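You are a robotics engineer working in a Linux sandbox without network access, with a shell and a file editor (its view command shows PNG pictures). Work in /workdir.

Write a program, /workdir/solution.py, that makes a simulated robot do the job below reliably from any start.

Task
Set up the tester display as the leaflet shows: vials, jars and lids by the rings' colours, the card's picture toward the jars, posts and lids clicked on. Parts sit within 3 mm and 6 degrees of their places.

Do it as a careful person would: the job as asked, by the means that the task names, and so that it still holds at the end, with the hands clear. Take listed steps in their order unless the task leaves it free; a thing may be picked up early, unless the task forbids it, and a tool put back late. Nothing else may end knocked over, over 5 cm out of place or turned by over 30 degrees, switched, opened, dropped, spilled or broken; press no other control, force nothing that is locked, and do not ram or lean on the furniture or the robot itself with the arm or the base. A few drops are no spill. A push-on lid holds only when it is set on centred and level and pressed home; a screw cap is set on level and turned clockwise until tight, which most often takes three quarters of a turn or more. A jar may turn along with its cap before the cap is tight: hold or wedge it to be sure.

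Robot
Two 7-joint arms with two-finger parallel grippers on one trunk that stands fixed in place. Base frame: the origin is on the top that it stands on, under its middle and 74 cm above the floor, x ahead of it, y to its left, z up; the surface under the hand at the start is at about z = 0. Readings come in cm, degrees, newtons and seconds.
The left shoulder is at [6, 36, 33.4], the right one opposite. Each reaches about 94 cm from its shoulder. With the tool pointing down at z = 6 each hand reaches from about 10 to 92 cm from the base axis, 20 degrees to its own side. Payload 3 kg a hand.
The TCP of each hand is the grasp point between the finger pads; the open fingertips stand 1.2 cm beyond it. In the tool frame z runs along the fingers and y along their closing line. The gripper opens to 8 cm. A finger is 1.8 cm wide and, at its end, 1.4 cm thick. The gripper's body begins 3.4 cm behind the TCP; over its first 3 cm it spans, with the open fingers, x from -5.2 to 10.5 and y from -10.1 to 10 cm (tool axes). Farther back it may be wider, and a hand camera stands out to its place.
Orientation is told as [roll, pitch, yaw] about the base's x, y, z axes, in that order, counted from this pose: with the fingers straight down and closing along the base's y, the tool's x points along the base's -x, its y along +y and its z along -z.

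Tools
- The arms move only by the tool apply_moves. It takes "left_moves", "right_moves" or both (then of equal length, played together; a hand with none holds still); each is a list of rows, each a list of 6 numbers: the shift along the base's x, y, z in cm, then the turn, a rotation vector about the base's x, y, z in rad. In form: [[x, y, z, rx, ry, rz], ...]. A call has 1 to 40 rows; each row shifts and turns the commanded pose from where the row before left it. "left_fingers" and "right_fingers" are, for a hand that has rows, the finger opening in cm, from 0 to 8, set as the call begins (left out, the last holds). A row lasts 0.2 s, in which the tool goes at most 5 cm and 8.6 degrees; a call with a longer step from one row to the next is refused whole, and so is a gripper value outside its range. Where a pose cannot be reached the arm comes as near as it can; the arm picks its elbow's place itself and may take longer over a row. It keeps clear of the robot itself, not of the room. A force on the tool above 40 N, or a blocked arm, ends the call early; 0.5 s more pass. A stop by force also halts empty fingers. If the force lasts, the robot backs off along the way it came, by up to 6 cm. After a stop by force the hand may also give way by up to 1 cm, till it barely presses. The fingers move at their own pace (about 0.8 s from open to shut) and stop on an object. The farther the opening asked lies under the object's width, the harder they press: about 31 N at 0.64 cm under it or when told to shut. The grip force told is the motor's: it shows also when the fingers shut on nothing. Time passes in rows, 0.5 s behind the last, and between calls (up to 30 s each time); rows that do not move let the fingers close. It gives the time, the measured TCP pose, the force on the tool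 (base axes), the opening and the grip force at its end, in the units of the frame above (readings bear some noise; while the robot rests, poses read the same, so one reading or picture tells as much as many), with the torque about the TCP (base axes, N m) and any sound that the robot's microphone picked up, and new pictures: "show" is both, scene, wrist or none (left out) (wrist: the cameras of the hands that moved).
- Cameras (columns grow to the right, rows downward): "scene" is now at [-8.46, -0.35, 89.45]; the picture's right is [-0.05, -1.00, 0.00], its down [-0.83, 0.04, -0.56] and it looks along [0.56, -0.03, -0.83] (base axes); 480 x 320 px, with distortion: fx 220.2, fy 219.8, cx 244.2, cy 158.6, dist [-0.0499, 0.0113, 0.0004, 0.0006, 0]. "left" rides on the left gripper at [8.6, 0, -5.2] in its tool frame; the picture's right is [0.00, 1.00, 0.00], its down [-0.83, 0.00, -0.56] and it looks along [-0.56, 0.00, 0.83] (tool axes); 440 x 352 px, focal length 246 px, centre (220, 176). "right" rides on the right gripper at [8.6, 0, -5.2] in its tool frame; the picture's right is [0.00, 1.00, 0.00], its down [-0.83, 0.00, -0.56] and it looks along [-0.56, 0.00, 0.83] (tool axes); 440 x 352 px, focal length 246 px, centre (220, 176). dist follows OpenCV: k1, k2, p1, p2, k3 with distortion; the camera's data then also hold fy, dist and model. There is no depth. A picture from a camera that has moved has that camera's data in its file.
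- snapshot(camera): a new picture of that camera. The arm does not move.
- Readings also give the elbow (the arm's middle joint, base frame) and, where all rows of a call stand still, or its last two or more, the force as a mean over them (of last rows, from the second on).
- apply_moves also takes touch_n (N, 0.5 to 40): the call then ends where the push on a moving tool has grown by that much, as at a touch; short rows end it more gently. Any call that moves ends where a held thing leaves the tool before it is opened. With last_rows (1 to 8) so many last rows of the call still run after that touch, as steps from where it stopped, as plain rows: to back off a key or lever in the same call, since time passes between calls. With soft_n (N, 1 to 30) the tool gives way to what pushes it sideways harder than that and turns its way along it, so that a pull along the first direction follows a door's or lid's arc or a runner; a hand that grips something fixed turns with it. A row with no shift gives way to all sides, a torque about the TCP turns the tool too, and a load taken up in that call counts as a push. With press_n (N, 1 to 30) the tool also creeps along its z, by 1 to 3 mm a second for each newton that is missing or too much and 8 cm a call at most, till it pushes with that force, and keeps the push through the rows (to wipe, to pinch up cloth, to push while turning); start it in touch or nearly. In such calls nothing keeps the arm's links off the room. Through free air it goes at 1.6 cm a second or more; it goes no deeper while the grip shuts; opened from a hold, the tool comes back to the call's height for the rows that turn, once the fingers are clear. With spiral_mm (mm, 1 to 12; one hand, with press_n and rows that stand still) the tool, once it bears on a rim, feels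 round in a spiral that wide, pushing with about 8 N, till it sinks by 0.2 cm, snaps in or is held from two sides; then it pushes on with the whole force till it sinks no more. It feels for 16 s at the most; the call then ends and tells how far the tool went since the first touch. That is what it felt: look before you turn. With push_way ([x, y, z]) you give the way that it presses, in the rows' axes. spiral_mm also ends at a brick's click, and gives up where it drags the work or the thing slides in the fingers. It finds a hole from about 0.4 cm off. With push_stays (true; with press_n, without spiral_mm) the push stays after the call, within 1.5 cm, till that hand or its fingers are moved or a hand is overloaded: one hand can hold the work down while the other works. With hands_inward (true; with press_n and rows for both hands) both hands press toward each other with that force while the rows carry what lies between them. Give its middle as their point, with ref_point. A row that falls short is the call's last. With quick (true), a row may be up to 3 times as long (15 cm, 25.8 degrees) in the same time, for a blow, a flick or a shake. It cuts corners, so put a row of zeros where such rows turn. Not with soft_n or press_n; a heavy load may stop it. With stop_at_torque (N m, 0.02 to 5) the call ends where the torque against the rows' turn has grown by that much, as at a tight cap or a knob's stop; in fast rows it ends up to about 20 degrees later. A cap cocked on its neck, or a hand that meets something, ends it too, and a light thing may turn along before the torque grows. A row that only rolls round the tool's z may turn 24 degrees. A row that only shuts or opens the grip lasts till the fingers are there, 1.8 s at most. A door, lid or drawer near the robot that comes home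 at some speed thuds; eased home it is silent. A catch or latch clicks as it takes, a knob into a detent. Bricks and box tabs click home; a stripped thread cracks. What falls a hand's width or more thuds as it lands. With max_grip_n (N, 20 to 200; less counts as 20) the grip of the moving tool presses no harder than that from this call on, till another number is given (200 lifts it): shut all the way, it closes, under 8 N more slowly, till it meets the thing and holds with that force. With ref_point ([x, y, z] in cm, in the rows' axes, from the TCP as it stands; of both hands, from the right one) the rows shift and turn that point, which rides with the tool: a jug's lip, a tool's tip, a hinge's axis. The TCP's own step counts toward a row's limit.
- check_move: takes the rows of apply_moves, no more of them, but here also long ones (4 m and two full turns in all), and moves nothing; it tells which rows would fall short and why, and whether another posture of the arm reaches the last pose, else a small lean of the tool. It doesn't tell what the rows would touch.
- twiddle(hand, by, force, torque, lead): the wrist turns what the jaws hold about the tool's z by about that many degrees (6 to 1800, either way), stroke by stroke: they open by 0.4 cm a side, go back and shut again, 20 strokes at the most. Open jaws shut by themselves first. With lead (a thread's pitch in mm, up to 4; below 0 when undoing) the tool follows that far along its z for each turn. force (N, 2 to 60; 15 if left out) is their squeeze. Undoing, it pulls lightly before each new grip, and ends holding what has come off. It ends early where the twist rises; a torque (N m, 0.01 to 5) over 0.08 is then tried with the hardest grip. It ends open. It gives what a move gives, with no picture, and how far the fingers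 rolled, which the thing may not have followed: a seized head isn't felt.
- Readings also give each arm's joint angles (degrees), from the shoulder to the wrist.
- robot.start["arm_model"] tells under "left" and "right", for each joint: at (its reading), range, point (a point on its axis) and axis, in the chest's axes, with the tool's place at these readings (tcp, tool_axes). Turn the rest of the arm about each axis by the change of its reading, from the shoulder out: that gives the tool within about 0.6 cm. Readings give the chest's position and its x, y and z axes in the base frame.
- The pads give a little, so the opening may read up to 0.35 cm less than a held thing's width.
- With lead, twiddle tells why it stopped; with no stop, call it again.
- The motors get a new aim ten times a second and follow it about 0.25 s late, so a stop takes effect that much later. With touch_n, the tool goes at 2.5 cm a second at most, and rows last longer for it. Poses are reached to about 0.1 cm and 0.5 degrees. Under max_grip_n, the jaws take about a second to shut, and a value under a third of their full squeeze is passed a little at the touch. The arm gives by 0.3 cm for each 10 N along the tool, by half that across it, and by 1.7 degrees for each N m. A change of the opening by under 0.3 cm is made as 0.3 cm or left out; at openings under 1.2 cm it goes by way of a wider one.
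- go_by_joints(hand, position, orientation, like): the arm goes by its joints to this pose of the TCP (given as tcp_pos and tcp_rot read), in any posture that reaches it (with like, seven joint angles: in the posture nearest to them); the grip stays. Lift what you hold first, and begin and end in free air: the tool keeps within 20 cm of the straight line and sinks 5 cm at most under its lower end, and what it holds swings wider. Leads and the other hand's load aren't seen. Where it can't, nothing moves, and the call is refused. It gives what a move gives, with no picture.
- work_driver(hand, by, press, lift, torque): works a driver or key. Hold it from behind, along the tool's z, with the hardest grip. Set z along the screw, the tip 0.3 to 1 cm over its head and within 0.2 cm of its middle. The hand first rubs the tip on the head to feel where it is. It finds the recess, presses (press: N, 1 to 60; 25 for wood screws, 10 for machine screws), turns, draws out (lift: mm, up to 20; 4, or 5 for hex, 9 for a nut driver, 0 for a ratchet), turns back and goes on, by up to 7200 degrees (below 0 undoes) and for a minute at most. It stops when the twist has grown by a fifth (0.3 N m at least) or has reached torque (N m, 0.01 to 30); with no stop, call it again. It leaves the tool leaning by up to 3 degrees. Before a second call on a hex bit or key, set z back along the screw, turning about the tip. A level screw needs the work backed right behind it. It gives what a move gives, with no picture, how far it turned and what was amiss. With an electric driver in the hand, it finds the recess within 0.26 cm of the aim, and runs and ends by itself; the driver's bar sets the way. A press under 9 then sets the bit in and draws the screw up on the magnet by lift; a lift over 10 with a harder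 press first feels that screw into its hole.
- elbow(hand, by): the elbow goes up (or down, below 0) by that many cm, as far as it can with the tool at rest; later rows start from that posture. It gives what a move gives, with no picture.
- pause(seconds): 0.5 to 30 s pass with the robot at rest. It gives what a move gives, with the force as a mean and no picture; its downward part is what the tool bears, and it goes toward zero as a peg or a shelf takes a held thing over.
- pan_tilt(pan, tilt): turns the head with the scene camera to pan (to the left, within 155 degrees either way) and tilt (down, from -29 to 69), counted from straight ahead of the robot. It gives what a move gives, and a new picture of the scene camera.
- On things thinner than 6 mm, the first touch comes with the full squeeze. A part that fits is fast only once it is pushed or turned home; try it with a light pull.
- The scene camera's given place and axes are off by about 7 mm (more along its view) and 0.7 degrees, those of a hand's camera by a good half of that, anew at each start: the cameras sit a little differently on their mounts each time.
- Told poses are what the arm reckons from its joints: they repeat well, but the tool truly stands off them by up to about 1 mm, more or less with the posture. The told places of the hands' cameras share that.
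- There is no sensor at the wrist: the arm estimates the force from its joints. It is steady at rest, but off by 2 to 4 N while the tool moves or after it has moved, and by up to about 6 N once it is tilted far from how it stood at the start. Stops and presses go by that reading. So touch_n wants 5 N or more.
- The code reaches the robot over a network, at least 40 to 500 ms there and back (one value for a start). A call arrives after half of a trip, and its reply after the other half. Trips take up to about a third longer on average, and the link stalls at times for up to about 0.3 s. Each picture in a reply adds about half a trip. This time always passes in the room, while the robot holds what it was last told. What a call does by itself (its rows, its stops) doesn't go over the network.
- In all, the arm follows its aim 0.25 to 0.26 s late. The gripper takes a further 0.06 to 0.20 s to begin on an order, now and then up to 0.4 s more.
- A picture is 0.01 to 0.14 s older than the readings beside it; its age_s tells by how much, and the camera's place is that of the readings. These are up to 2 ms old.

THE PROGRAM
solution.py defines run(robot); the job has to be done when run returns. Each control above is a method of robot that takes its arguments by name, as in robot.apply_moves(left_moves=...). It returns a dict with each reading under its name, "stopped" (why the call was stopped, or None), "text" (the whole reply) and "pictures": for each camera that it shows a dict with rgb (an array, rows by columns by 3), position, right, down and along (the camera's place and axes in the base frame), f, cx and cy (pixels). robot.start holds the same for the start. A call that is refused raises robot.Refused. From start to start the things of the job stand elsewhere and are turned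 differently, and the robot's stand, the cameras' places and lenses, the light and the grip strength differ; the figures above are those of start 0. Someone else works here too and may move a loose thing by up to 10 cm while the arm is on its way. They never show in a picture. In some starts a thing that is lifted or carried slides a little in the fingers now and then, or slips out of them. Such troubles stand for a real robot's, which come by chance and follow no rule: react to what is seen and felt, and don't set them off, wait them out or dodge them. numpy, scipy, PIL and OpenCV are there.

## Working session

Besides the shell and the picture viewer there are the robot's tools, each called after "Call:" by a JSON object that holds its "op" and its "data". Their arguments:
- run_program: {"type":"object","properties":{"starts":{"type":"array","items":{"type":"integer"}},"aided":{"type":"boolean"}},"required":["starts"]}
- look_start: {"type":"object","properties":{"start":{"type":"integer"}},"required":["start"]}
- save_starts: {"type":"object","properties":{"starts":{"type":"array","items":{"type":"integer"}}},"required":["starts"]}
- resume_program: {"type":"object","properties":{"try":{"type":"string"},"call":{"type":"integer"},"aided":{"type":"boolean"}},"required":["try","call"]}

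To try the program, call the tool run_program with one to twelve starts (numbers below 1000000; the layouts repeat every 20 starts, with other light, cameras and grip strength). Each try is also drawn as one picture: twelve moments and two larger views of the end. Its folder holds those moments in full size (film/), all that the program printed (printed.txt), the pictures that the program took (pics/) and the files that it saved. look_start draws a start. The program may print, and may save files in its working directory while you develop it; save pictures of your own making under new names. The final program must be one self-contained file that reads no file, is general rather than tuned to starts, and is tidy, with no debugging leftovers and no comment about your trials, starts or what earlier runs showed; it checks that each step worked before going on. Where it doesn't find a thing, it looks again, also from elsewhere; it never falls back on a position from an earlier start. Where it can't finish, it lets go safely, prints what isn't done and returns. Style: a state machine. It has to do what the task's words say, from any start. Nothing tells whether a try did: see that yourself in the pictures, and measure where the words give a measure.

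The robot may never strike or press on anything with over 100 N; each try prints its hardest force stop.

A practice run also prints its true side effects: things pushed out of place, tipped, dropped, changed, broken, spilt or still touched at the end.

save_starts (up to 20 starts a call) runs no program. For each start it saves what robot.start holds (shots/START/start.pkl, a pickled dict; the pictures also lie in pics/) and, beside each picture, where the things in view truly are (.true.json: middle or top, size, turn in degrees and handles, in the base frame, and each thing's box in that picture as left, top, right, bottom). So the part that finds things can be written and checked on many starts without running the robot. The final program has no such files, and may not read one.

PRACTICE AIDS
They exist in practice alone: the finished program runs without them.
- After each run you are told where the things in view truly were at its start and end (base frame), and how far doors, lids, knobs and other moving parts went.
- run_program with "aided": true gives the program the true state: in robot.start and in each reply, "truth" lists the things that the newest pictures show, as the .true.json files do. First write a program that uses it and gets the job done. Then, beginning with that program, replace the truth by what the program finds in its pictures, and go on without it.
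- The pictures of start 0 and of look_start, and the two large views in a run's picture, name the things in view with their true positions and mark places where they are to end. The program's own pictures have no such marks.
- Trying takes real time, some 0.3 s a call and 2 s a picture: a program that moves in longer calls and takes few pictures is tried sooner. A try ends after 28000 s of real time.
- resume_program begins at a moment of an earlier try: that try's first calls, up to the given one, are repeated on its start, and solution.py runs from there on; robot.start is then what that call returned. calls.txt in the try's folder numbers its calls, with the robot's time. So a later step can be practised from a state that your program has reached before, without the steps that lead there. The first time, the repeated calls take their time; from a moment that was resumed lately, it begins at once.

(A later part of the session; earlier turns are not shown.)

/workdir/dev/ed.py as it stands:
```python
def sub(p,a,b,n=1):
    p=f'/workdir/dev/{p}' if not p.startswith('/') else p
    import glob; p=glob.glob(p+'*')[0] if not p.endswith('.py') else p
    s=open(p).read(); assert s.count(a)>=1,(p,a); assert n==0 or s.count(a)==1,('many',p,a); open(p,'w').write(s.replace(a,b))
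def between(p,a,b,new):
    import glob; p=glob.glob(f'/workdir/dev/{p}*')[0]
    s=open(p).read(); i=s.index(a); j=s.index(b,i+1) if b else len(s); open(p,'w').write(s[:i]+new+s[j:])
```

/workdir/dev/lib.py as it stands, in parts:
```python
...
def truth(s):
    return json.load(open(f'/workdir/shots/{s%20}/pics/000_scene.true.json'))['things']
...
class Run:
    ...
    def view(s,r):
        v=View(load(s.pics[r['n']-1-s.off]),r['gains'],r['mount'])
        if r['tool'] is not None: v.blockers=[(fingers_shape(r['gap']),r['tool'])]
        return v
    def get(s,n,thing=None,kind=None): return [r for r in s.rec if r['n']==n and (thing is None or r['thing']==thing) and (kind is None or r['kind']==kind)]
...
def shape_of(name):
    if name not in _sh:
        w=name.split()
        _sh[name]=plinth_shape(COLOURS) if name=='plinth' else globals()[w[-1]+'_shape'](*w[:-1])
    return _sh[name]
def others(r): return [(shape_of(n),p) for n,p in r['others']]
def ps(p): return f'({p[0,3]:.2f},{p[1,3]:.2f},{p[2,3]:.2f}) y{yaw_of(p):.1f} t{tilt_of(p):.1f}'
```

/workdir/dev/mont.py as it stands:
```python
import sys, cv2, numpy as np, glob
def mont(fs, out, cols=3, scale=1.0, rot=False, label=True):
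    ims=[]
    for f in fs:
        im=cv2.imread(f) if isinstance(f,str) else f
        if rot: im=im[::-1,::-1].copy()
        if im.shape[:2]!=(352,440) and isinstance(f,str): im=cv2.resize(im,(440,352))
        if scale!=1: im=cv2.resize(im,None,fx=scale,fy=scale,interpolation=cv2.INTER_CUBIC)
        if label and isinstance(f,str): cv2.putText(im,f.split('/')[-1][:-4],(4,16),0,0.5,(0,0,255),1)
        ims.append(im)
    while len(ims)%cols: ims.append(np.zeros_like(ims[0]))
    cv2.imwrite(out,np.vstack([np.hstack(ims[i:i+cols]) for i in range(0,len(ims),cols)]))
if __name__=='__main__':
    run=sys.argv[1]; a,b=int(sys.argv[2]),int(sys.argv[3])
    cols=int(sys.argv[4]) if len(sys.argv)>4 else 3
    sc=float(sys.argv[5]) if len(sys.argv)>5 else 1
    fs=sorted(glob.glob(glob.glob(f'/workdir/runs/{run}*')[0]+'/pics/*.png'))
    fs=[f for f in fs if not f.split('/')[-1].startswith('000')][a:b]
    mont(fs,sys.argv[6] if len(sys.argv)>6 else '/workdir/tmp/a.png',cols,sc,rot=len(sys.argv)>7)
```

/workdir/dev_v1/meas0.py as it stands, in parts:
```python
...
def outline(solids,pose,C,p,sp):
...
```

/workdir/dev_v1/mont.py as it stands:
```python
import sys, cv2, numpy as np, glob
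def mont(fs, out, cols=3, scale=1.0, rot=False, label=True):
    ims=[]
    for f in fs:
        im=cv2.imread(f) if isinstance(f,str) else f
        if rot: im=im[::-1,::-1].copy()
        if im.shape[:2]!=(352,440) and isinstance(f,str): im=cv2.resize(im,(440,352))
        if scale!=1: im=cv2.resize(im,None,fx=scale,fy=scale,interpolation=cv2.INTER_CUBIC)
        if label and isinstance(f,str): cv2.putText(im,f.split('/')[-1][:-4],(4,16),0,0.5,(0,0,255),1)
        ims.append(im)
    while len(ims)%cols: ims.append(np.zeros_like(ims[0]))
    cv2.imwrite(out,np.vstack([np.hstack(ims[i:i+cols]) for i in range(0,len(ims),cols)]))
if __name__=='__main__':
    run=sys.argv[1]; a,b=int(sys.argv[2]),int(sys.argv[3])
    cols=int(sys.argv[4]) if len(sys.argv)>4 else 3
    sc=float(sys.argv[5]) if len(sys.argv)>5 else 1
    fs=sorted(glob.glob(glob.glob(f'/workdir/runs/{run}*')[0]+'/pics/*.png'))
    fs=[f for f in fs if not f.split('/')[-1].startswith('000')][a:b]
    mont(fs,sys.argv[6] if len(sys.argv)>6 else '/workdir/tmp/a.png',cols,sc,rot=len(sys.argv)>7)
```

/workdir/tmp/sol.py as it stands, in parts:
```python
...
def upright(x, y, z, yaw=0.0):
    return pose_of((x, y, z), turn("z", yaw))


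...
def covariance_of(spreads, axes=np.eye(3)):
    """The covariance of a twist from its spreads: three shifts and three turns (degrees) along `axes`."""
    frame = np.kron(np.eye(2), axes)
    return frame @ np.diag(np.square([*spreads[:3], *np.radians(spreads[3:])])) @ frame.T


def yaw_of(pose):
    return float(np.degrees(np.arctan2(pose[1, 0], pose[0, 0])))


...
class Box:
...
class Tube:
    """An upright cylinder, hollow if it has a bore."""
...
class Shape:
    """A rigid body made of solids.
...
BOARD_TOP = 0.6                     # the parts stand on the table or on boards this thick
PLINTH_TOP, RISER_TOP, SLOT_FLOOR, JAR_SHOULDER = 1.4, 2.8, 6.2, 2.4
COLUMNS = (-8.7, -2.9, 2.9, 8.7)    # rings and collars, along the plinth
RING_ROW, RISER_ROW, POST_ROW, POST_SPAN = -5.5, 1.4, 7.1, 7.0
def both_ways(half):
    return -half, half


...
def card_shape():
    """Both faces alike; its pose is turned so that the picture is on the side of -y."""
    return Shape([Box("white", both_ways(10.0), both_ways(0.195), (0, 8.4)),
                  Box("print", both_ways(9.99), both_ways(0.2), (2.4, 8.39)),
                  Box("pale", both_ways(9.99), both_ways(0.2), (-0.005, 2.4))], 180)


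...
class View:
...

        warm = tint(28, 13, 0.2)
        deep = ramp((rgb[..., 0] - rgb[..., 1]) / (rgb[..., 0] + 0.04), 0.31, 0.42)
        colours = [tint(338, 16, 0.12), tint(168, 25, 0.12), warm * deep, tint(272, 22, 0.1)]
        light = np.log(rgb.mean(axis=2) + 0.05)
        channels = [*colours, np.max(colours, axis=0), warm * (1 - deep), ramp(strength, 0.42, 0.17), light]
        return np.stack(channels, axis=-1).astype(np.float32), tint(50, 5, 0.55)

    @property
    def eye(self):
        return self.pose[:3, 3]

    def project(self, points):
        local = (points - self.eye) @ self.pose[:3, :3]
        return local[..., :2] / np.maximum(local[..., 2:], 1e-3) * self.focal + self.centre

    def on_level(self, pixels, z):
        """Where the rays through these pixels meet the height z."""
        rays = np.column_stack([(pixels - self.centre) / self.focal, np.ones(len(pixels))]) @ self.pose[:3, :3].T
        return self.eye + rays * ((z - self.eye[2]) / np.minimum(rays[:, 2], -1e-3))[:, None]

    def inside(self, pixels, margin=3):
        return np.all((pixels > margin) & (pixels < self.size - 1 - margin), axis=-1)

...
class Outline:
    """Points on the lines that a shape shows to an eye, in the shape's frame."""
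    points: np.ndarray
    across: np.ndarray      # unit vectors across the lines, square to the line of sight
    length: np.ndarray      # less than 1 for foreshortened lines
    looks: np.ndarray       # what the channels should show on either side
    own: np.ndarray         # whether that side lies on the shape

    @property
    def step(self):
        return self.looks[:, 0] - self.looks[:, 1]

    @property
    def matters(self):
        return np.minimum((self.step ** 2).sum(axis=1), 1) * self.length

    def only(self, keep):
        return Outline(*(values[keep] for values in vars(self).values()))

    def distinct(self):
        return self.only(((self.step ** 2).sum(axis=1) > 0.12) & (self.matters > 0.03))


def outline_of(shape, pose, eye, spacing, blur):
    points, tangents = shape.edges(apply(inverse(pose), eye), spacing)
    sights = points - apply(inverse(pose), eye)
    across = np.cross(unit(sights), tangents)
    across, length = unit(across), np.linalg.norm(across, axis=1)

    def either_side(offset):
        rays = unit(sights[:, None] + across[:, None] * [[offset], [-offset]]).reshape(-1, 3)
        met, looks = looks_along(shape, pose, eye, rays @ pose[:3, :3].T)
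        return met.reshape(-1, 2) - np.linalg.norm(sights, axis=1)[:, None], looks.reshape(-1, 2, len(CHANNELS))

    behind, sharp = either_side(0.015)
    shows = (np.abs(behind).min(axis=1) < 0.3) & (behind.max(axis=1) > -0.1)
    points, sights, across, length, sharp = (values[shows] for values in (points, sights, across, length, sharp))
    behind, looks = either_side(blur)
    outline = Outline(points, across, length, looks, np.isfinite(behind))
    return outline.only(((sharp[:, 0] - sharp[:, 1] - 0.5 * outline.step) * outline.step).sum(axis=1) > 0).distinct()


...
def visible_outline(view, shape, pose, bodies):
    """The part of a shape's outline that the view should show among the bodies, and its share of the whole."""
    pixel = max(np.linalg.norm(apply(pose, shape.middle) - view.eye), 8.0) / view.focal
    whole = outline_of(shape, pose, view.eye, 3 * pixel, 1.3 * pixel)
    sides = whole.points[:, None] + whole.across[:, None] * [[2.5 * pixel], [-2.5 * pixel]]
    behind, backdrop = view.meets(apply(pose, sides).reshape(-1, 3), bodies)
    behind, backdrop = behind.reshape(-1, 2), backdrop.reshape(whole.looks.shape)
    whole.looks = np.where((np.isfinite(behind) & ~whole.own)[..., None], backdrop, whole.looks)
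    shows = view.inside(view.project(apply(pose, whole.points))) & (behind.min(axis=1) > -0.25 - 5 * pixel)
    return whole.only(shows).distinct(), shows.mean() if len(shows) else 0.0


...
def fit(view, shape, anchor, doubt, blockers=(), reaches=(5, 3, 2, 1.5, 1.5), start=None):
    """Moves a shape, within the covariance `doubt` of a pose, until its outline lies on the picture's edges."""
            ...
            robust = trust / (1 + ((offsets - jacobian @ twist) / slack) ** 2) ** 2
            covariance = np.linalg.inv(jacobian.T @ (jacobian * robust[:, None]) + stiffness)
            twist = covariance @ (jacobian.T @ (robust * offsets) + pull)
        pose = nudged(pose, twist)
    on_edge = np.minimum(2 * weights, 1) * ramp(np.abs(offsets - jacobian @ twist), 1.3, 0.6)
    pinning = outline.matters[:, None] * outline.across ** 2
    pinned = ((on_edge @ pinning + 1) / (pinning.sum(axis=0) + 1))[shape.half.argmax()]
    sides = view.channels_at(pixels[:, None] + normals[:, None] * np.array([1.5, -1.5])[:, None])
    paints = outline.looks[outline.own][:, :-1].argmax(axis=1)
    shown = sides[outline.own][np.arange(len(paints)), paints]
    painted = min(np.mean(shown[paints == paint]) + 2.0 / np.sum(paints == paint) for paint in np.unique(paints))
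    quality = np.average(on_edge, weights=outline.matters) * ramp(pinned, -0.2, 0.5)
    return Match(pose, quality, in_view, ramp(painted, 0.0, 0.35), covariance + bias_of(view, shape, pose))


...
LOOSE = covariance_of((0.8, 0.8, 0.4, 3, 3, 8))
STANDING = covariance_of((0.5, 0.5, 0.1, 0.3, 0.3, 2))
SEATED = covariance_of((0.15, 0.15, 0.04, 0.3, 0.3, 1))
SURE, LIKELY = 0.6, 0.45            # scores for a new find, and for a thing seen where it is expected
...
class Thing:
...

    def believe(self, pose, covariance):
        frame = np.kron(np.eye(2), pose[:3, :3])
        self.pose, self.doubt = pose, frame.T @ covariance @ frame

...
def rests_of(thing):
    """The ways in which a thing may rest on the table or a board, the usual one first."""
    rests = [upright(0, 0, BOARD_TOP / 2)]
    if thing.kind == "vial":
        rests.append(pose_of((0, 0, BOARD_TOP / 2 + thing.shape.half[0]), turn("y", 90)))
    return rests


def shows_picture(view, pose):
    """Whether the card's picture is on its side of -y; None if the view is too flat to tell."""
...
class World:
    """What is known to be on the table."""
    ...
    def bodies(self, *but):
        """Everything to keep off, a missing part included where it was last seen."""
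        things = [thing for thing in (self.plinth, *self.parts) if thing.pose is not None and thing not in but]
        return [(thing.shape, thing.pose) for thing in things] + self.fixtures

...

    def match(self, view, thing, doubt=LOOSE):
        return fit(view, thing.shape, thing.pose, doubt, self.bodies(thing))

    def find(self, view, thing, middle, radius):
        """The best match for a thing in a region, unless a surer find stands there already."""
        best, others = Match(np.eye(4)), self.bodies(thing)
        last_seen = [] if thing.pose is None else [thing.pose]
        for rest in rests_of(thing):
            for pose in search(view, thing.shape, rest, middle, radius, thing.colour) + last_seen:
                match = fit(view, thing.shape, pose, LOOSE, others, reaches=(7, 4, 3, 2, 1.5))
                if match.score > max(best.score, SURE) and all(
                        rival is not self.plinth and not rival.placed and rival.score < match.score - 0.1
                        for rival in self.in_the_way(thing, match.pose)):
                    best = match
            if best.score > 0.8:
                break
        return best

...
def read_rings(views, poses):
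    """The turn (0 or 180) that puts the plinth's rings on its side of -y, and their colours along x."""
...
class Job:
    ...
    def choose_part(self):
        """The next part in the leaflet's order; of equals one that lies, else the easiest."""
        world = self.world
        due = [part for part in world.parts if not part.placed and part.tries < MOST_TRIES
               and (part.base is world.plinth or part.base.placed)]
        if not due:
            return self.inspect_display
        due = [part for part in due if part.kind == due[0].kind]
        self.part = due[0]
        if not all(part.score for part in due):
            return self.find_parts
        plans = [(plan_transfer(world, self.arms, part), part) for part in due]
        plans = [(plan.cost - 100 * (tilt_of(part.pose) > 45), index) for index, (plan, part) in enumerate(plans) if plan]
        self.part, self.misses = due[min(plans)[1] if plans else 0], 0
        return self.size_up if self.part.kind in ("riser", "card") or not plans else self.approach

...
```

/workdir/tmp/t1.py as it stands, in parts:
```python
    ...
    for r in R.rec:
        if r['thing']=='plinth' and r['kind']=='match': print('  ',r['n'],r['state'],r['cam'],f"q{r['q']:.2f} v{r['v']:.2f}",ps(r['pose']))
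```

View /workdir/tmp/a.png

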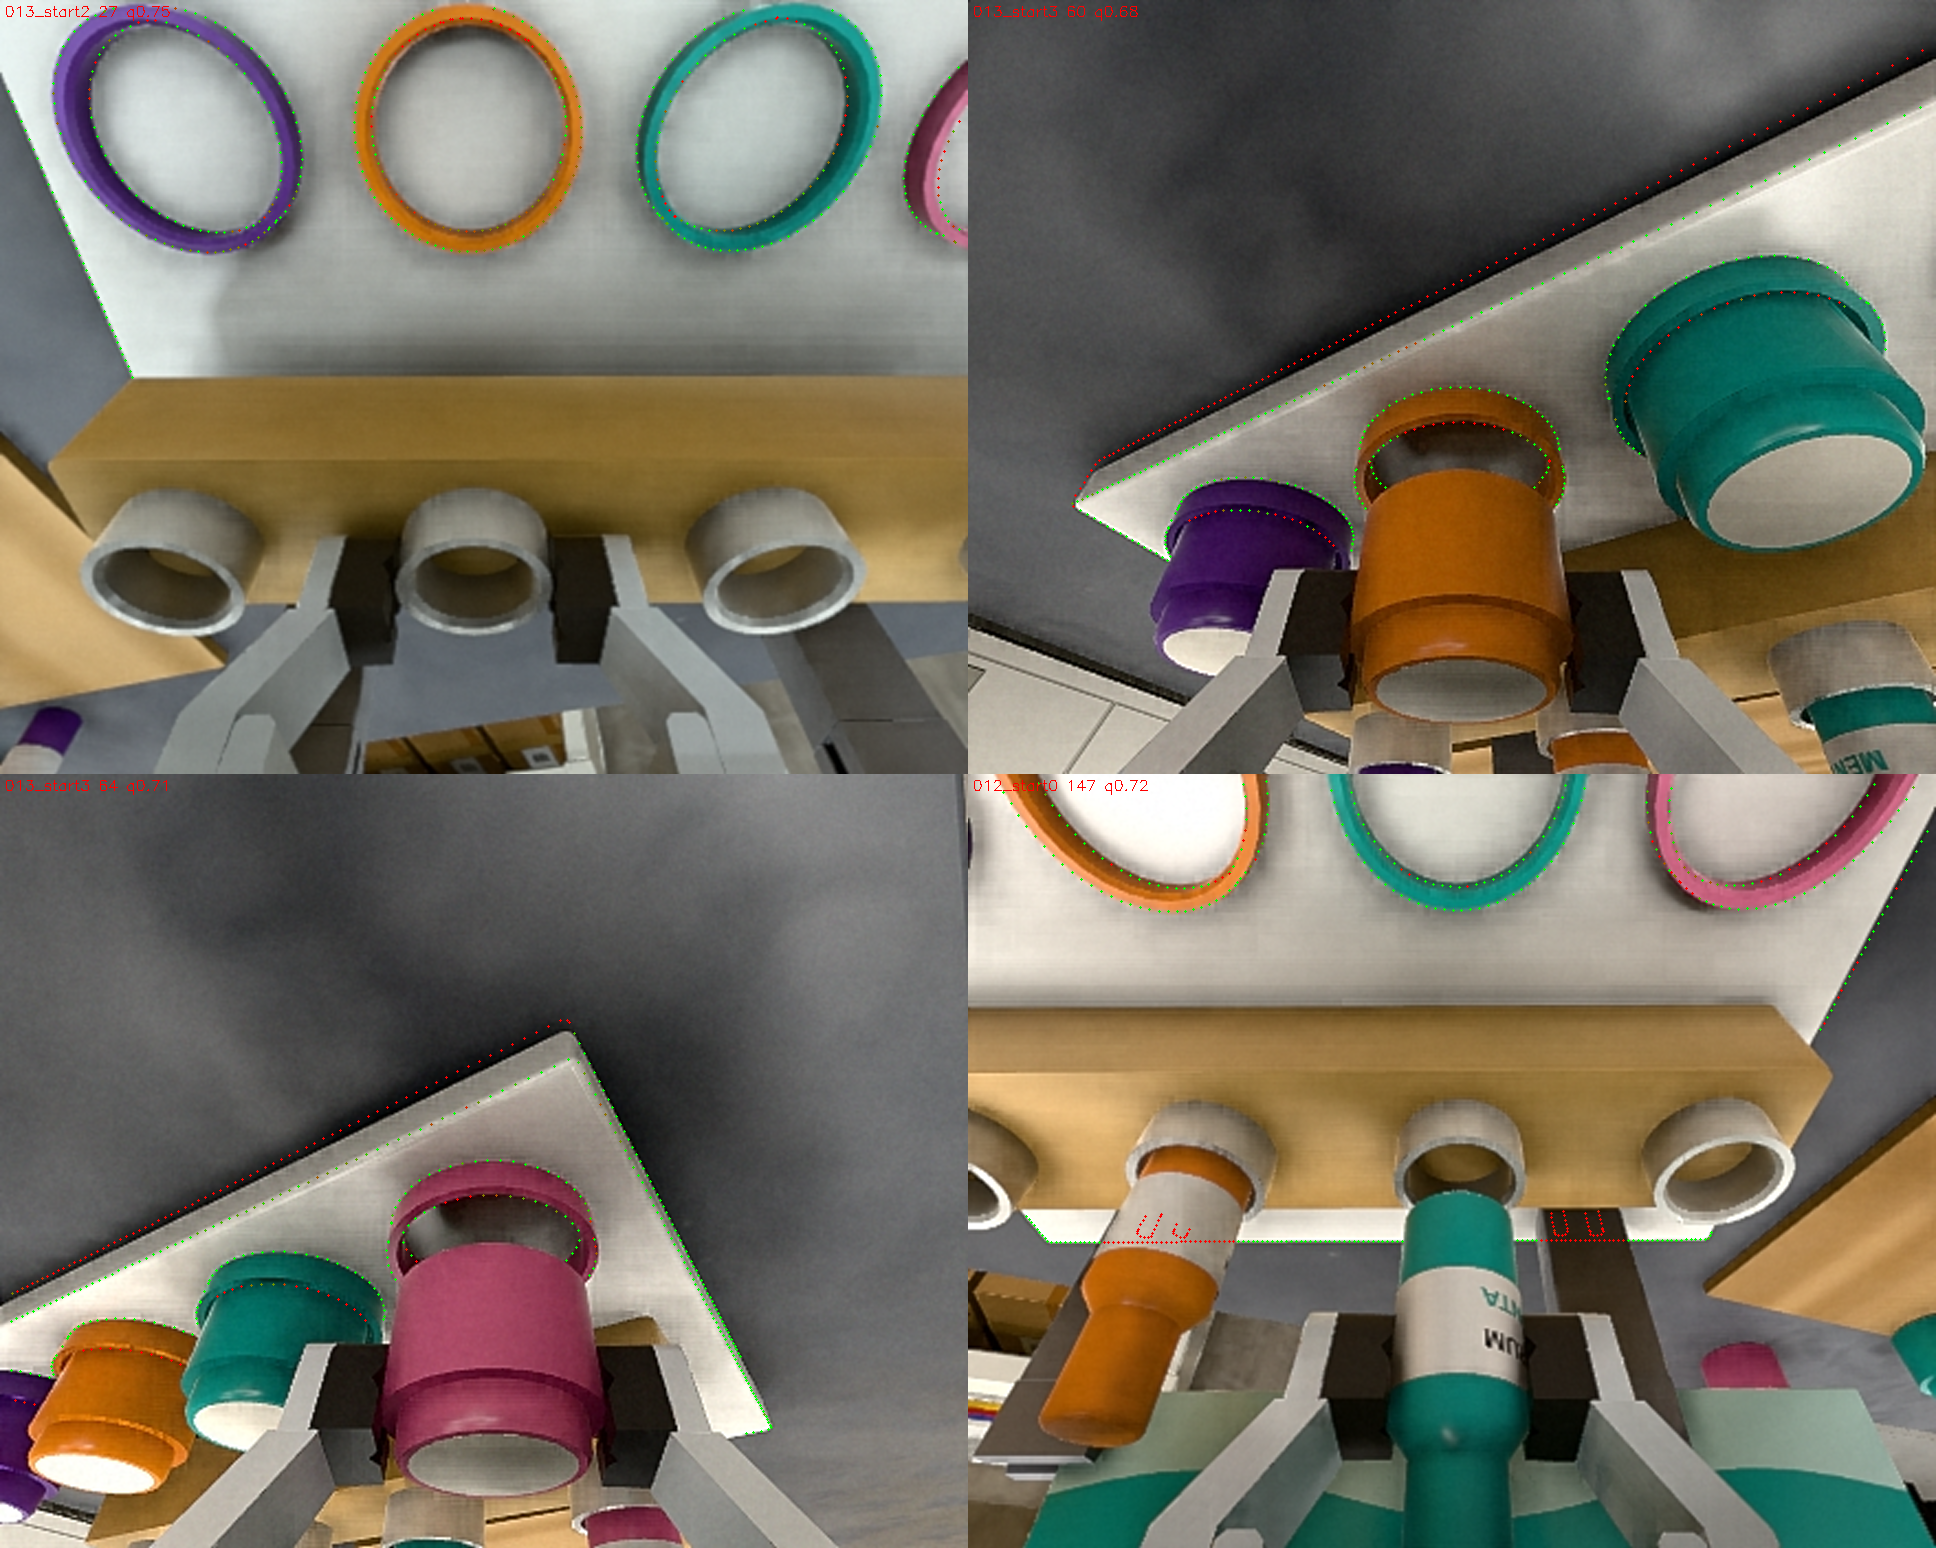

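```bash
cd /workdir/dev; python3 - <<'EOF'
from ed import *
sub('p3',"    own: np.ndarray         # whether that side lies on the shape\n","    depth: np.ndarray       # how far behind the line the shape is on that side (inf beside it)\n")
sub('p3',"Outline(points, across, length, looks, np.isfinite(behind))","Outline(points, across, length, looks, behind)")
sub('p3','''    whole.looks = np.where((np.isfinite(behind) & ~whole.own)[..., None], backdrop, whole.looks)
''','''    covered = behind < whole.depth - 2 * pixel
    whole.looks, whole.depth = np.where(covered[..., None], backdrop, whole.looks), np.where(covered, np.inf, whole.depth)
''')
sub('p3','''    paints = outline.looks[outline.own][:, :-1].argmax(axis=1)
    shown = sides[outline.own][np.arange(len(paints)), paints]
''','''    own = np.isfinite(outline.depth)
    paints = outline.looks[own][:, :-1].argmax(axis=1)
    shown = sides[own][np.arange(len(paints)), paints]
''')
sub('p3',"    painted = min(np.mean(shown[paints == paint]) + 2.0 / np.sum(paints == paint) for paint in np.unique(paints))\n",
"    painted = min([1.0] + [np.mean(shown[paints == paint]) + 2.0 / np.sum(paints == paint) for paint in np.unique(paints)])\n")
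EOF
python3 - <<'EOF'
from lib import *
cases=[]
for name in ('012_start0','013_start1','013_start2','013_start3'):
    R=Run(name)
    r=[r for r in R.rec if r['thing']=='plinth'][0]
    flip,cols=read_rings([R.view(r)],[r['pose']])
    for r in R.rec:
        if r['kind']=='match' and r['thing']=='plinth' and r['v']>0.2 and r['n']<100 and (r['n']%2 or r['state']=='align'):
            cases.append((R.view(r),cols,r['pose'],others(r)))
print(len(cases))
def shape(cols,p):
    zl,hx,hy,top,ro,b1,zc,b2,zt=p
    solids=[Box("white", both_ways(hx), both_ways(hy), (zl, top))]
    for x,c in zip(COLUMNS,cols):
        if zc: solids+= [Tube(c,ro,(top,zc),bore=b1,at=(x,RING_ROW)),Tube(c,ro,(zc,zt),bore=b2,at=(x,RING_ROW))]
        else: solids+= [Tube(c,ro,(top,zt),bore=b1,at=(x,RING_ROW))]
    for side in (-1, 1):
        solids.append(Tube("steel", 0.37, (PLINTH_TOP, 2.55), at=(side * 5.8, RISER_ROW)))
        for offset in (-0.6, 0.6):
            solids.append(Tube("steel", 0.22, (PLINTH_TOP, 2.33), at=(side * POST_SPAN + offset, POST_ROW)))
    return Shape(solids)
def ev(p):
    S={}; q=[]
    for v,cols,pose,B in cases:
        s=S.setdefault(tuple(cols),None) or shape(cols,p); S[tuple(cols)]=s
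        q.append(fit(v,s,pose,covariance_of((.5,.5,.15,.3,.3,2)),B,(2.5,1.5,1.5)).quality)
    return np.mean(q),np.min(q)
p=[0.3,12.2,8.8,1.4,2.24,2.04,0,0,2.17]
for i,vals in ((0,(0,.15,.2,.25,.3,.35,.4)),(1,(12.15,12.2,12.25)),(2,(8.75,8.8,8.85)),(4,(2.21,2.24,2.27)),(5,(2.0,2.04,2.08,2.12)),(8,(2.05,2.11,2.17,2.23))):
    res=[]
    for x in vals:
        q=list(p); q[i]=x; res.append(ev(q))
    print(i,[(x,round(a,3),round(b,2)) for x,(a,b) in zip(vals,res)]); p[i]=vals[int(np.argmax([a for a,b in res]))]
print(p)
for b1,zc,b2,zt in ((2.0,2.0,2.12,2.2),(2.0,2.05,2.16,2.2),(2.03,2.05,2.16,2.2),(2.03,1.95,2.12,2.17)):
    print(b1,zc,b2,zt,np.round(ev(p[:5]+[b1,zc,b2,zt]),3))
EOF
```

```text
49
0 [(0, np.float64(0.902), np.float64(0.75)), (0.15, np.float64(0.906), np.float64(0.75)), (0.2, np.float64(0.909), np.float64(0.74)), (0.25, np.float64(0.913), np.float64(0.74)), (0.3, np.float64(0.917), np.float64(0.74)), (0.35, np.float64(0.922), np.float64(0.74)), (0.4, np.float64(0.925), np.float64(0.74))]
1 [(12.15, np.float64(0.926), np.float64(0.77)), (12.2, np.float64(0.925), np.float64(0.74)), (12.25, np.float64(0.915), np.float64(0.71))]
2 [(8.75, np.float64(0.921), np.float64(0.77)), (8.8, np.float64(0.926), np.float64(0.77)), (8.85, np.float64(0.911), np.float64(0.77))]
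4 [(2.21, np.float64(0.89), np.float64(0.62)), (2.24, np.float64(0.926), np.float64(0.77)), (2.27, np.float64(0.911), np.float64(0.78))]
5 [(2.0, np.float64(0.922), np.float64(0.73)), (2.04, np.float64(0.926), np.float64(0.77)), (2.08, np.float64(0.905), np.float64(0.75)), (2.12, np.float64(0.87), np.float64(0.69))]
8 [(2.05, np.float64(0.865), np.float64(0.65)), (2.11, np.float64(0.908), np.float64(0.65)), (2.17, np.float64(0.926), np.float64(0.77)), (2.23, np.float64(0.9), np.float64(0.71))]
[0.4, 12.15, 8.8, 1.4, 2.24, 2.04, 0, 0, 2.17]
2.0 2.0 2.12 2.2 [0.94 0.81]
2.0 2.05 2.16 2.2 [0.95 0.81]
2.03 2.05 2.16 2.2 [0.92 0.79]
2.03 1.95 2.12 2.17 [0.91 0.76]
```

```bash
cd /workdir/dev; cat > /workdir/tmp/pl.py <<'EOF'
from lib import *
cases=[]
for name in ('012_start0','013_start1','013_start2','013_start3'):
    R=Run(name)
    r=[r for r in R.rec if r['thing']=='plinth'][0]
    flip,cols=read_rings([R.view(r)],[r['pose']])
    for r in R.rec:
        if r['kind']=='match' and r['thing']=='plinth' and r['v']>0.2 and r['n']<100 and (r['n']%2 or r['state']=='align'):
            cases.append((R.view(r),cols,r['pose'],others(r)))
def shape(cols,p):
    zl,hx,hy,top,ro,b1,zc,b2,zt=p
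    solids=[Box("white", both_ways(hx), both_ways(hy), (zl, top))]
    for x,c in zip(COLUMNS,cols):
        solids+= [Tube(c,ro,(1.4,zc),bore=b1,at=(x,RING_ROW)),Tube(c,ro,(zc,zt),bore=b2,at=(x,RING_ROW))]
    for side in (-1, 1):
        solids.append(Tube("steel", 0.37, (PLINTH_TOP, 2.55), at=(side * 5.8, RISER_ROW)))
        for offset in (-0.6, 0.6):
            solids.append(Tube("steel", 0.22, (PLINTH_TOP, 2.33), at=(side * POST_SPAN + offset, POST_ROW)))
    return Shape(solids)
def ev(p):
    S={}; q=[]; z=[]
    for v,cols,pose,B in cases:
        s=S.setdefault(tuple(cols),None) or shape(cols,p); S[tuple(cols)]=s
        m=fit(v,s,pose,covariance_of((.5,.5,.15,.3,.3,2)),B,(2.5,1.5,1.5)); q.append(m.quality); z.append(m.pose[2,3])
    return np.mean(q),np.min(q),np.mean(z)
p=[0.4,12.2,8.8,1.4,2.25,2.0,2.05,2.16,2.2]
for i,vals in ((0,(.35,.4,.45,.5,.55,.6)),(3,(1.3,1.35,1.4)),(4,(2.23,2.25,2.27)),(5,(1.97,2.0,2.02)),(6,(1.95,2.0,2.05,2.1)),(7,(2.12,2.16,2.2)),(8,(2.15,2.2,2.25)),(1,(12.15,12.2)),(2,(8.75,8.8))):
    res=[]
    for x in vals:
        q=list(p); q[i]=x; res.append(ev(q))
    print(i,[(x,*np.round(r,3).tolist()) for x,r in zip(vals,res)]); p[i]=vals[int(np.argmax([r[0] for r in res]))]
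print(p)
EOF
python3 - < /workdir/tmp/pl.py
```

```text
0 [(0.35, 0.945, 0.803, 0.015), (0.4, 0.947, 0.803, 0.015), (0.45, 0.946, 0.801, 0.016), (0.5, 0.944, 0.801, 0.016), (0.55, 0.94, 0.8, 0.016), (0.6, 0.937, 0.783, 0.016)]
3 [(1.3, 0.938, 0.787, 0.047), (1.35, 0.95, 0.832, 0.03), (1.4, 0.947, 0.803, 0.015)]
4 [(2.23, 0.941, 0.809, 0.026), (2.25, 0.95, 0.832, 0.03), (2.27, 0.935, 0.801, 0.033)]
5 [(1.97, 0.951, 0.786, 0.031), (2.0, 0.95, 0.832, 0.03), (2.02, 0.935, 0.796, 0.03)]
6 [(1.95, 0.944, 0.777, 0.042), (2.0, 0.948, 0.786, 0.038), (2.05, 0.951, 0.786, 0.031), (2.1, 0.932, 0.744, 0.03)]
7 [(2.12, 0.949, 0.796, 0.028), (2.16, 0.951, 0.786, 0.031), (2.2, 0.949, 0.794, 0.033)]
8 [(2.15, 0.966, 0.858, 0.039), (2.2, 0.951, 0.786, 0.031), (2.25, 0.909, 0.726, 0.033)]
1 [(12.15, 0.964, 0.848, 0.053), (12.2, 0.966, 0.858, 0.039)]
2 [(8.75, 0.958, 0.817, 0.069), (8.8, 0.966, 0.858, 0.039)]
[0.4, 12.2, 8.8, 1.35, 2.25, 1.97, 2.05, 2.16, 2.15]
```

```bash
cd /workdir/dev; python3 - <<'EOF'
from ed import *
between('p2','    solids = [Box("white", both_ways(12.2)','    for side in (-1, 1):\n        solids.append(Tube("steel", 0.37','''    solids = [Box("white", both_ways(12.2), both_ways(8.8), (0.4, PLINTH_TOP - 0.02))]
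    for x, colour in zip(COLUMNS, ring_colours):
        solids += [Tube(colour, 2.25, z, bore, (x, RING_ROW)) for z, bore in (((PLINTH_TOP, 2.03), 1.99), ((2.03, 2.17), 2.16))]
''')
between('p2','def card_shape','def vial_shape','''def card_shape():
    """The picture is on the side of -y; the back is plain."""
    return Shape([Box("white", both_ways(10.0), (-0.19, 0.2), (0, 8.4)),
                  Box("print", both_ways(9.99), (-0.2, -0.18), (2.4, 8.39)),
                  Box("pale", both_ways(9.99), (-0.2, -0.18), (0.005, 2.4))])


''')
EOF
python3 - <<'EOF'
from lib import *
ims=[]
for name in ('013_start1','013_start2','013_start3','012_start0'):
    R=Run(name)
    for r in R.rec:
        if r['thing']=='card' and r['v']>0.3 and r['n']<100 and r['state'] in('size_up','approach','verify'): print(name,r['n'],r['state'],r['kind'],f"q{r['q']:.2f} v{r['v']:.2f}",ps(r['pose']))
for s in (1,2,3,0): print([ (t['centre'],t['yaw']) for t in truth(s) if 'header' in t['name']])
R=Run('013_start1')
for n in (30,31,32,34,35,40):
    im=cv2.imread(R.pics[n-1]); im=cv2.resize(im,None,fx=1.3,fy=1.3,interpolation=cv2.INTER_CUBIC); cv2.putText(im,f'{n}',(4,16),0,0.5,(0,0,255),1); ims.append(im)
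mont(ims,'/workdir/tmp/a.png',3)
EOF
```

```text
013_start1 25 size_up match q1.00 v0.63 (36.31,-32.79,1.04) y90.2 t0.4
013_start1 26 approach match q0.98 v0.48 (36.08,-32.85,0.80) y88.1 t2.9
013_start1 32 size_up find q0.83 v1.00 (36.62,-32.35,1.79) y87.5 t8.7
013_start1 33 approach match q1.00 v0.78 (36.92,-30.08,2.54) y89.6 t8.1
013_start1 34 size_up find q0.78 v1.00 (35.72,-32.60,1.42) y89.2 t6.4
013_start1 35 approach match q0.38 v1.00 (35.41,-35.06,2.10) y88.8 t6.3
013_start1 35 approach find q0.97 v0.76 (35.74,-29.65,3.12) y90.3 t6.3
013_start1 36 size_up find q0.66 v1.00 (36.67,-32.62,1.27) y89.7 t5.7
013_start1 37 approach match q1.00 v0.78 (36.68,-30.04,2.68) y89.8 t5.3
013_start1 38 size_up find q0.87 v1.00 (35.77,-32.53,1.46) y88.9 t6.4
013_start1 39 approach match q0.37 v1.00 (35.28,-35.12,1.92) y88.5 t8.1
013_start1 39 approach find q0.96 v0.80 (35.66,-29.98,2.96) y90.1 t4.7
013_start2 24 size_up match q0.98 v1.00 (36.25,-27.64,1.02) y90.9 t5.3
013_start2 25 approach match q0.99 v0.78 (35.95,-27.48,0.80) y89.6 t2.4
013_start2 29 size_up find q1.00 v1.00 (36.06,-27.50,0.79) y89.9 t1.4
013_start2 30 approach match q1.00 v0.88 (35.98,-27.53,0.59) y90.1 t2.2
013_start2 31 approach match q0.99 v0.86 (36.07,-27.05,0.68) y90.1 t1.8
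013_start2 33 verify match q1.00 v1.00 (58.29,1.43,7.73) y-106.5 t0.7
013_start3 22 size_up match q1.00 v0.73 (35.70,-34.96,0.67) y88.9 t1.2
013_start3 27 size_up find q0.97 v1.00 (35.93,-35.11,0.71) y89.4 t0.8
013_start3 28 approach match q1.00 v0.89 (35.90,-34.57,0.98) y89.4 t1.3
013_start3 29 approach match q0.99 v0.93 (35.92,-35.14,0.60) y89.4 t1.0
013_start3 31 verify match q1.00 v1.00 (53.74,-13.35,7.76) y177.8 t0.9
012_start0 64 size_up match q1.00 v0.49 (36.42,-32.78,0.95) y90.2 t1.0
012_start0 65 approach match q0.99 v0.41 (36.75,-32.88,0.85) y90.0 t0.3
012_start0 70 approach match q0.83 v0.36 (36.26,-32.55,0.55) y90.3 t0.4
012_start0 74 size_up find q0.96 v1.00 (36.28,-32.43,0.64) y89.9 t1.2
012_start0 75 approach match q1.00 v1.00 (36.22,-32.58,0.70) y89.8 t0.9
012_start0 76 approach match q0.99 v0.85 (36.16,-32.46,0.58) y89.8 t0.2
012_start0 79 verify match q0.72 v0.99 (61.86,0.19,7.97) y-70.0 t1.8
[([36.2, -32.5, 4.8], 90.0)]
[([36.2, -27.5, 4.8], 90.0)]
[([35.8, -35.0, 4.8], 89.0)]
[([36.2, -32.5, 4.8], 90.0)]
```

View /workdir/tmp/a.png

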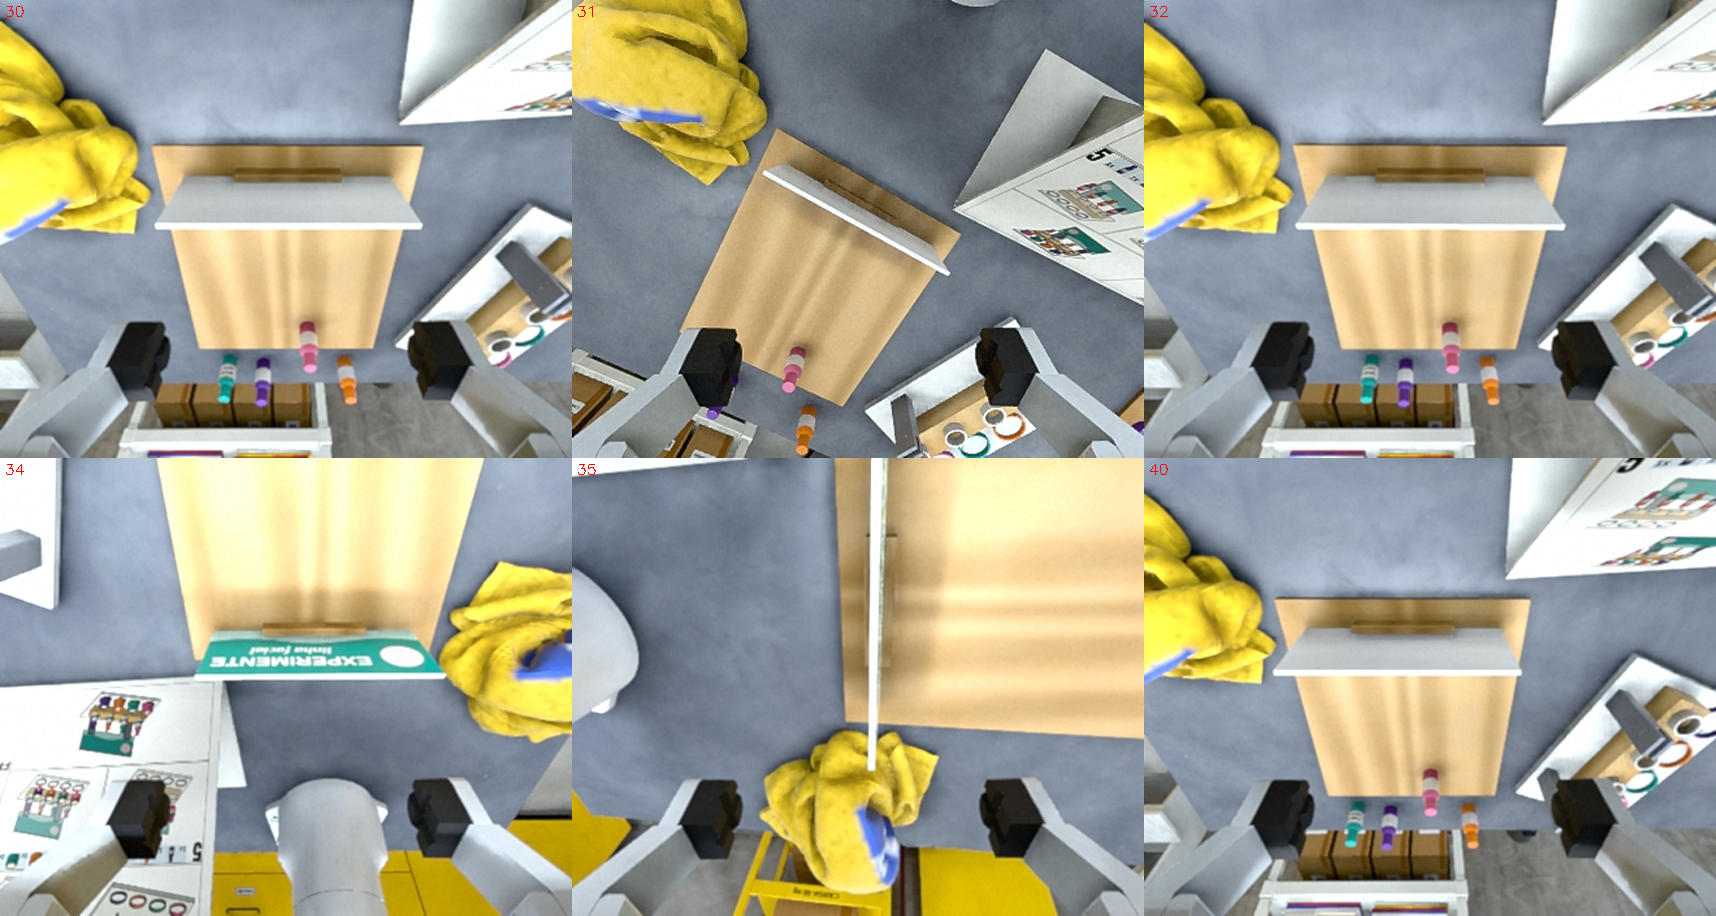

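```bash
cd /workdir/dev; python3 - <<'EOF'
from ed import *
sub('p5','''STANDING = covariance_of((0.5, 0.5, 0.1, 0.3, 0.3, 2))
''','''IN_HOLDER = covariance_of((0.8, 0.8, 0.06, 0.3, 0.3, 6))
STANDING = covariance_of((0.5, 0.5, 0.08, 0.2, 0.2, 2))
''')
sub('p5','''    def believe(self''','''    @property
    def looseness(self):
        """How far from a guess, and from its way of resting, the thing may be found."""
        return {"plinth": STANDING, "card": IN_HOLDER}.get(self.kind, LOOSE)

    def believe(self''')
sub('p5','''    rests = [upright(0, 0, BOARD_TOP / 2)]
''','''    rests = [upright(0, 0, {"plinth": 0.0, "card": BOARD_TOP}.get(thing.kind, BOARD_TOP / 2))]
''')
sub('p5','''    def match(self, view, thing, doubt=LOOSE):
        return fit(view, thing.shape, thing.pose, doubt, self.bodies(thing))
''','''    def match(self, view, thing, doubt=None, quick=False):
        pose = upright(*thing.pose[:2, 3], 0, yaw_of(thing.pose)) if thing is self.plinth else thing.pose
        doubt = thing.looseness if doubt is None else doubt
        return (fit if quick else best_fit)(view, thing.shape, pose, doubt, self.bodies(thing))
''')
sub('p5',"match = fit(view, thing.shape, pose, LOOSE, others, reaches=(7, 4, 3, 2, 1.5))","match = fit(view, thing.shape, pose, thing.looseness, others, reaches=(7, 4, 3, 2, 1.5))")
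EOF
python3 - <<'EOF'
from lib import *
for name,s in (('013_start1',1),('013_start2',2),('013_start3',3),('012_start0',0)):
    R=Run(name)
    print([ (t['centre'],t['yaw']) for t in truth(s) if 'header' in t['name']])
    done=set(); r0=R.rec[0]
    for r in R.rec:
        if r['thing']=='card' and r['n']<78 and r['state']!='verify' and r['n'] not in done:
            done.add(r['n']); v=R.view(r)
            W=World([(shape_of(n),p) for n,p in r['others']]); c=Thing('card',card_shape())
            T=[t for t in truth(s) if 'header' in t['name']][0]
            if not v.inside(v.project(np.array(T['centre']))): continue
            t=time.time(); m=W.find(v,c,np.array(T['centre']),12); t=time.time()-t
            print(name,r['n'],r['state'],f"q{m.quality:.2f} v{m.in_view:.2f} p{m.painted:.2f}",ps(m.pose),m.score and shows_picture(v,m.pose), m.score and np.sqrt(np.diag(m.covariance))[:3],f'{t:.1f}s')
EOF
```

```text
[([36.2, -32.5, 4.8], 90.0)]
013_start1 12 find_parts q0.99 v1.00 p1.00 (36.21,-32.59,0.61) y90.2 t0.0 True [0.18 0.16 0.28] 0.5s
013_start1 13 find_parts q0.98 v1.00 p1.00 (36.29,-32.45,0.60) y90.2 t0.0 None [0.16 0.2  0.29] 0.4s
013_start1 25 size_up q1.00 v0.64 p1.00 (36.24,-32.58,0.61) y90.3 t0.1 None [0.12 0.12 0.17] 0.5s
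013_start1 26 approach q0.99 v0.50 p1.00 (36.16,-32.53,0.60) y90.2 t0.1 True [0.16 0.13 0.13] 0.7s
013_start1 27 approach q0.00 v0.00 p0.00 (0.00,0.00,0.00) y0.0 t0.0 0.0 0.0 0.6s
013_start1 30 size_up q0.82 v1.00 p1.00 (36.22,-32.51,0.68) y90.0 t0.4 True [0.14 0.12 0.18] 0.6s
013_start1 31 find_parts q0.99 v1.00 p1.00 (36.32,-32.56,0.61) y-89.8 t0.0 None [0.15 0.15 0.25] 0.4s
013_start1 32 size_up q0.82 v1.00 p1.00 (36.22,-32.49,0.67) y90.1 t0.3 True [0.14 0.12 0.18] 0.6s
013_start1 33 approach q0.00 v0.00 p0.00 (0.00,0.00,0.00) y0.0 t0.0 0.0 0.0 0.7s
013_start1 34 size_up q0.76 v1.00 p1.00 (36.19,-32.52,0.55) y89.9 t0.1 True [0.15 0.13 0.19] 0.6s
013_start1 35 approach q0.00 v0.00 p0.00 (0.00,0.00,0.00) y0.0 t0.0 0.0 0.0 0.7s
013_start1 36 size_up q0.82 v1.00 p1.00 (36.22,-32.52,0.64) y89.9 t0.2 True [0.15 0.13 0.2 ] 0.6s
013_start1 37 approach q0.00 v0.00 p0.00 (0.00,0.00,0.00) y0.0 t0.0 0.0 0.0 0.7s
013_start1 38 size_up q0.80 v1.00 p1.00 (36.20,-32.50,0.57) y89.8 t0.1 True [0.15 0.13 0.19] 0.6s
013_start1 39 approach q0.00 v0.00 p0.00 (0.00,0.00,0.00) y0.0 t0.0 0.0 0.0 0.7s
013_start1 40 size_up q0.83 v1.00 p1.00 (36.22,-32.47,0.66) y89.9 t0.4 True [0.15 0.13 0.2 ] 0.6s
[([36.2, -27.5, 4.8], 90.0)]
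013_start2 12 find_parts q0.99 v1.00 p1.00 (36.06,-27.41,0.61) y90.2 t0.1 True [0.19 0.16 0.29] 0.5s
013_start2 13 find_parts q0.97 v1.00 p1.00 (36.10,-27.34,0.59) y-90.0 t0.1 None [0.15 0.18 0.27] 0.5s
013_start2 24 size_up q0.99 v1.00 p1.00 (36.16,-27.44,0.63) y90.1 t0.1 None [0.11 0.11 0.17] 0.5s
013_start2 25 approach q0.99 v0.76 p1.00 (36.10,-27.44,0.67) y90.5 t0.1 True [0.15 0.11 0.13] 0.7s
013_start2 26 approach q0.00 v0.00 p0.00 (0.00,0.00,0.00) y0.0 t0.0 0.0 0.0 0.7s
013_start2 29 size_up q0.99 v1.00 p1.00 (36.19,-27.52,0.65) y89.8 t0.0 True [0.14 0.11 0.17] 0.7s
013_start2 30 approach q0.85 v0.76 p1.00 (36.16,-24.75,0.60) y-90.0 t0.0 None [0.1  0.56 0.13] 0.8s
013_start2 31 approach q0.00 v0.00 p0.00 (0.00,0.00,0.00) y0.0 t0.0 0.0 0.0 1.2s
[([35.8, -35.0, 4.8], 89.0)]
013_start3 12 find_parts q0.99 v1.00 p1.00 (35.88,-35.06,0.61) y89.3 t0.0 True [0.18 0.16 0.27] 0.5s
013_start3 22 size_up q1.00 v0.76 p1.00 (35.84,-35.00,0.62) y89.2 t0.0 True [0.17 0.16 0.19] 0.6s
013_start3 27 size_up q0.95 v1.00 p1.00 (35.87,-35.11,0.65) y89.5 t0.1 True [0.14 0.12 0.17] 0.7s
013_start3 28 approach q0.00 v0.00 p0.00 (0.00,0.00,0.00) y0.0 t0.0 0.0 0.0 0.8s
013_start3 29 approach q0.00 v0.00 p0.00 (0.00,0.00,0.00) y0.0 t0.0 0.0 0.0 1.0s
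[([36.2, -32.5, 4.8], 90.0)]
012_start0 12 find_parts q1.00 v1.00 p1.00 (36.28,-32.48,0.57) y89.8 t0.2 True [0.19 0.16 0.28] 0.5s
012_start0 21 find_parts q0.99 v0.85 p1.00 (36.26,-32.56,0.56) y89.9 t0.1 True [0.25 0.17 0.3 ] 0.4s
012_start0 23 find_parts q0.99 v1.00 p1.00 (36.23,-32.57,0.59) y-90.2 t0.1 None [0.15 0.15 0.26] 0.5s
012_start0 31 find_parts q1.00 v0.87 p1.00 (36.33,-32.51,0.56) y89.9 t0.1 True [0.25 0.17 0.3 ] 0.4s
012_start0 33 find_parts q0.99 v1.00 p1.00 (36.21,-32.62,0.59) y-90.2 t0.1 None [0.15 0.15 0.26] 0.4s
012_start0 46 find_parts q0.99 v1.00 p1.00 (36.29,-32.47,0.57) y89.7 t0.2 True [0.21 0.16 0.28] 0.4s
012_start0 48 find_parts q0.98 v1.00 p1.00 (36.15,-32.58,0.60) y-90.2 t0.0 None [0.16 0.16 0.26] 0.5s
012_start0 52 find_parts q0.73 v0.78 p1.00 (48.23,-26.61,0.60) y-46.2 t0.0 True [0.16 0.23 0.29] 0.4s
012_start0 57 find_parts q0.99 v1.00 p1.00 (36.28,-32.38,0.57) y89.6 t0.1 True [0.21 0.16 0.28] 0.4s
012_start0 59 find_parts q0.96 v1.00 p1.00 (36.37,-32.57,0.59) y89.8 t0.1 None [0.15 0.16 0.26] 0.5s
012_start0 63 find_parts q0.75 v0.78 p1.00 (48.24,-26.57,0.60) y-46.2 t0.0 True [0.16 0.23 0.29] 0.4s
012_start0 64 size_up q0.99 v0.50 p1.00 (36.27,-32.58,0.61) y89.9 t0.0 True [0.12 0.12 0.17] 0.5s
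012_start0 65 approach q1.00 v0.42 p1.00 (36.39,-32.63,0.60) y89.8 t0.0 True [0.18 0.12 0.13] 0.6s
012_start0 70 approach q0.00 v0.00 p0.00 (0.00,0.00,0.00) y0.0 t0.0 0.0 0.0 0.5s
012_start0 74 size_up q0.95 v1.00 p1.00 (36.17,-32.43,0.60) y89.8 t0.1 True [0.14 0.12 0.17] 0.6s
012_start0 75 approach q0.97 v1.00 p1.00 (36.14,-32.04,0.61) y-90.2 t0.0 None [0.11 0.12 0.14] 0.8s
012_start0 76 approach q0.00 v0.00 p0.00 (0.00,0.00,0.00) y0.0 t0.0 0.0 0.0 1.1s
```

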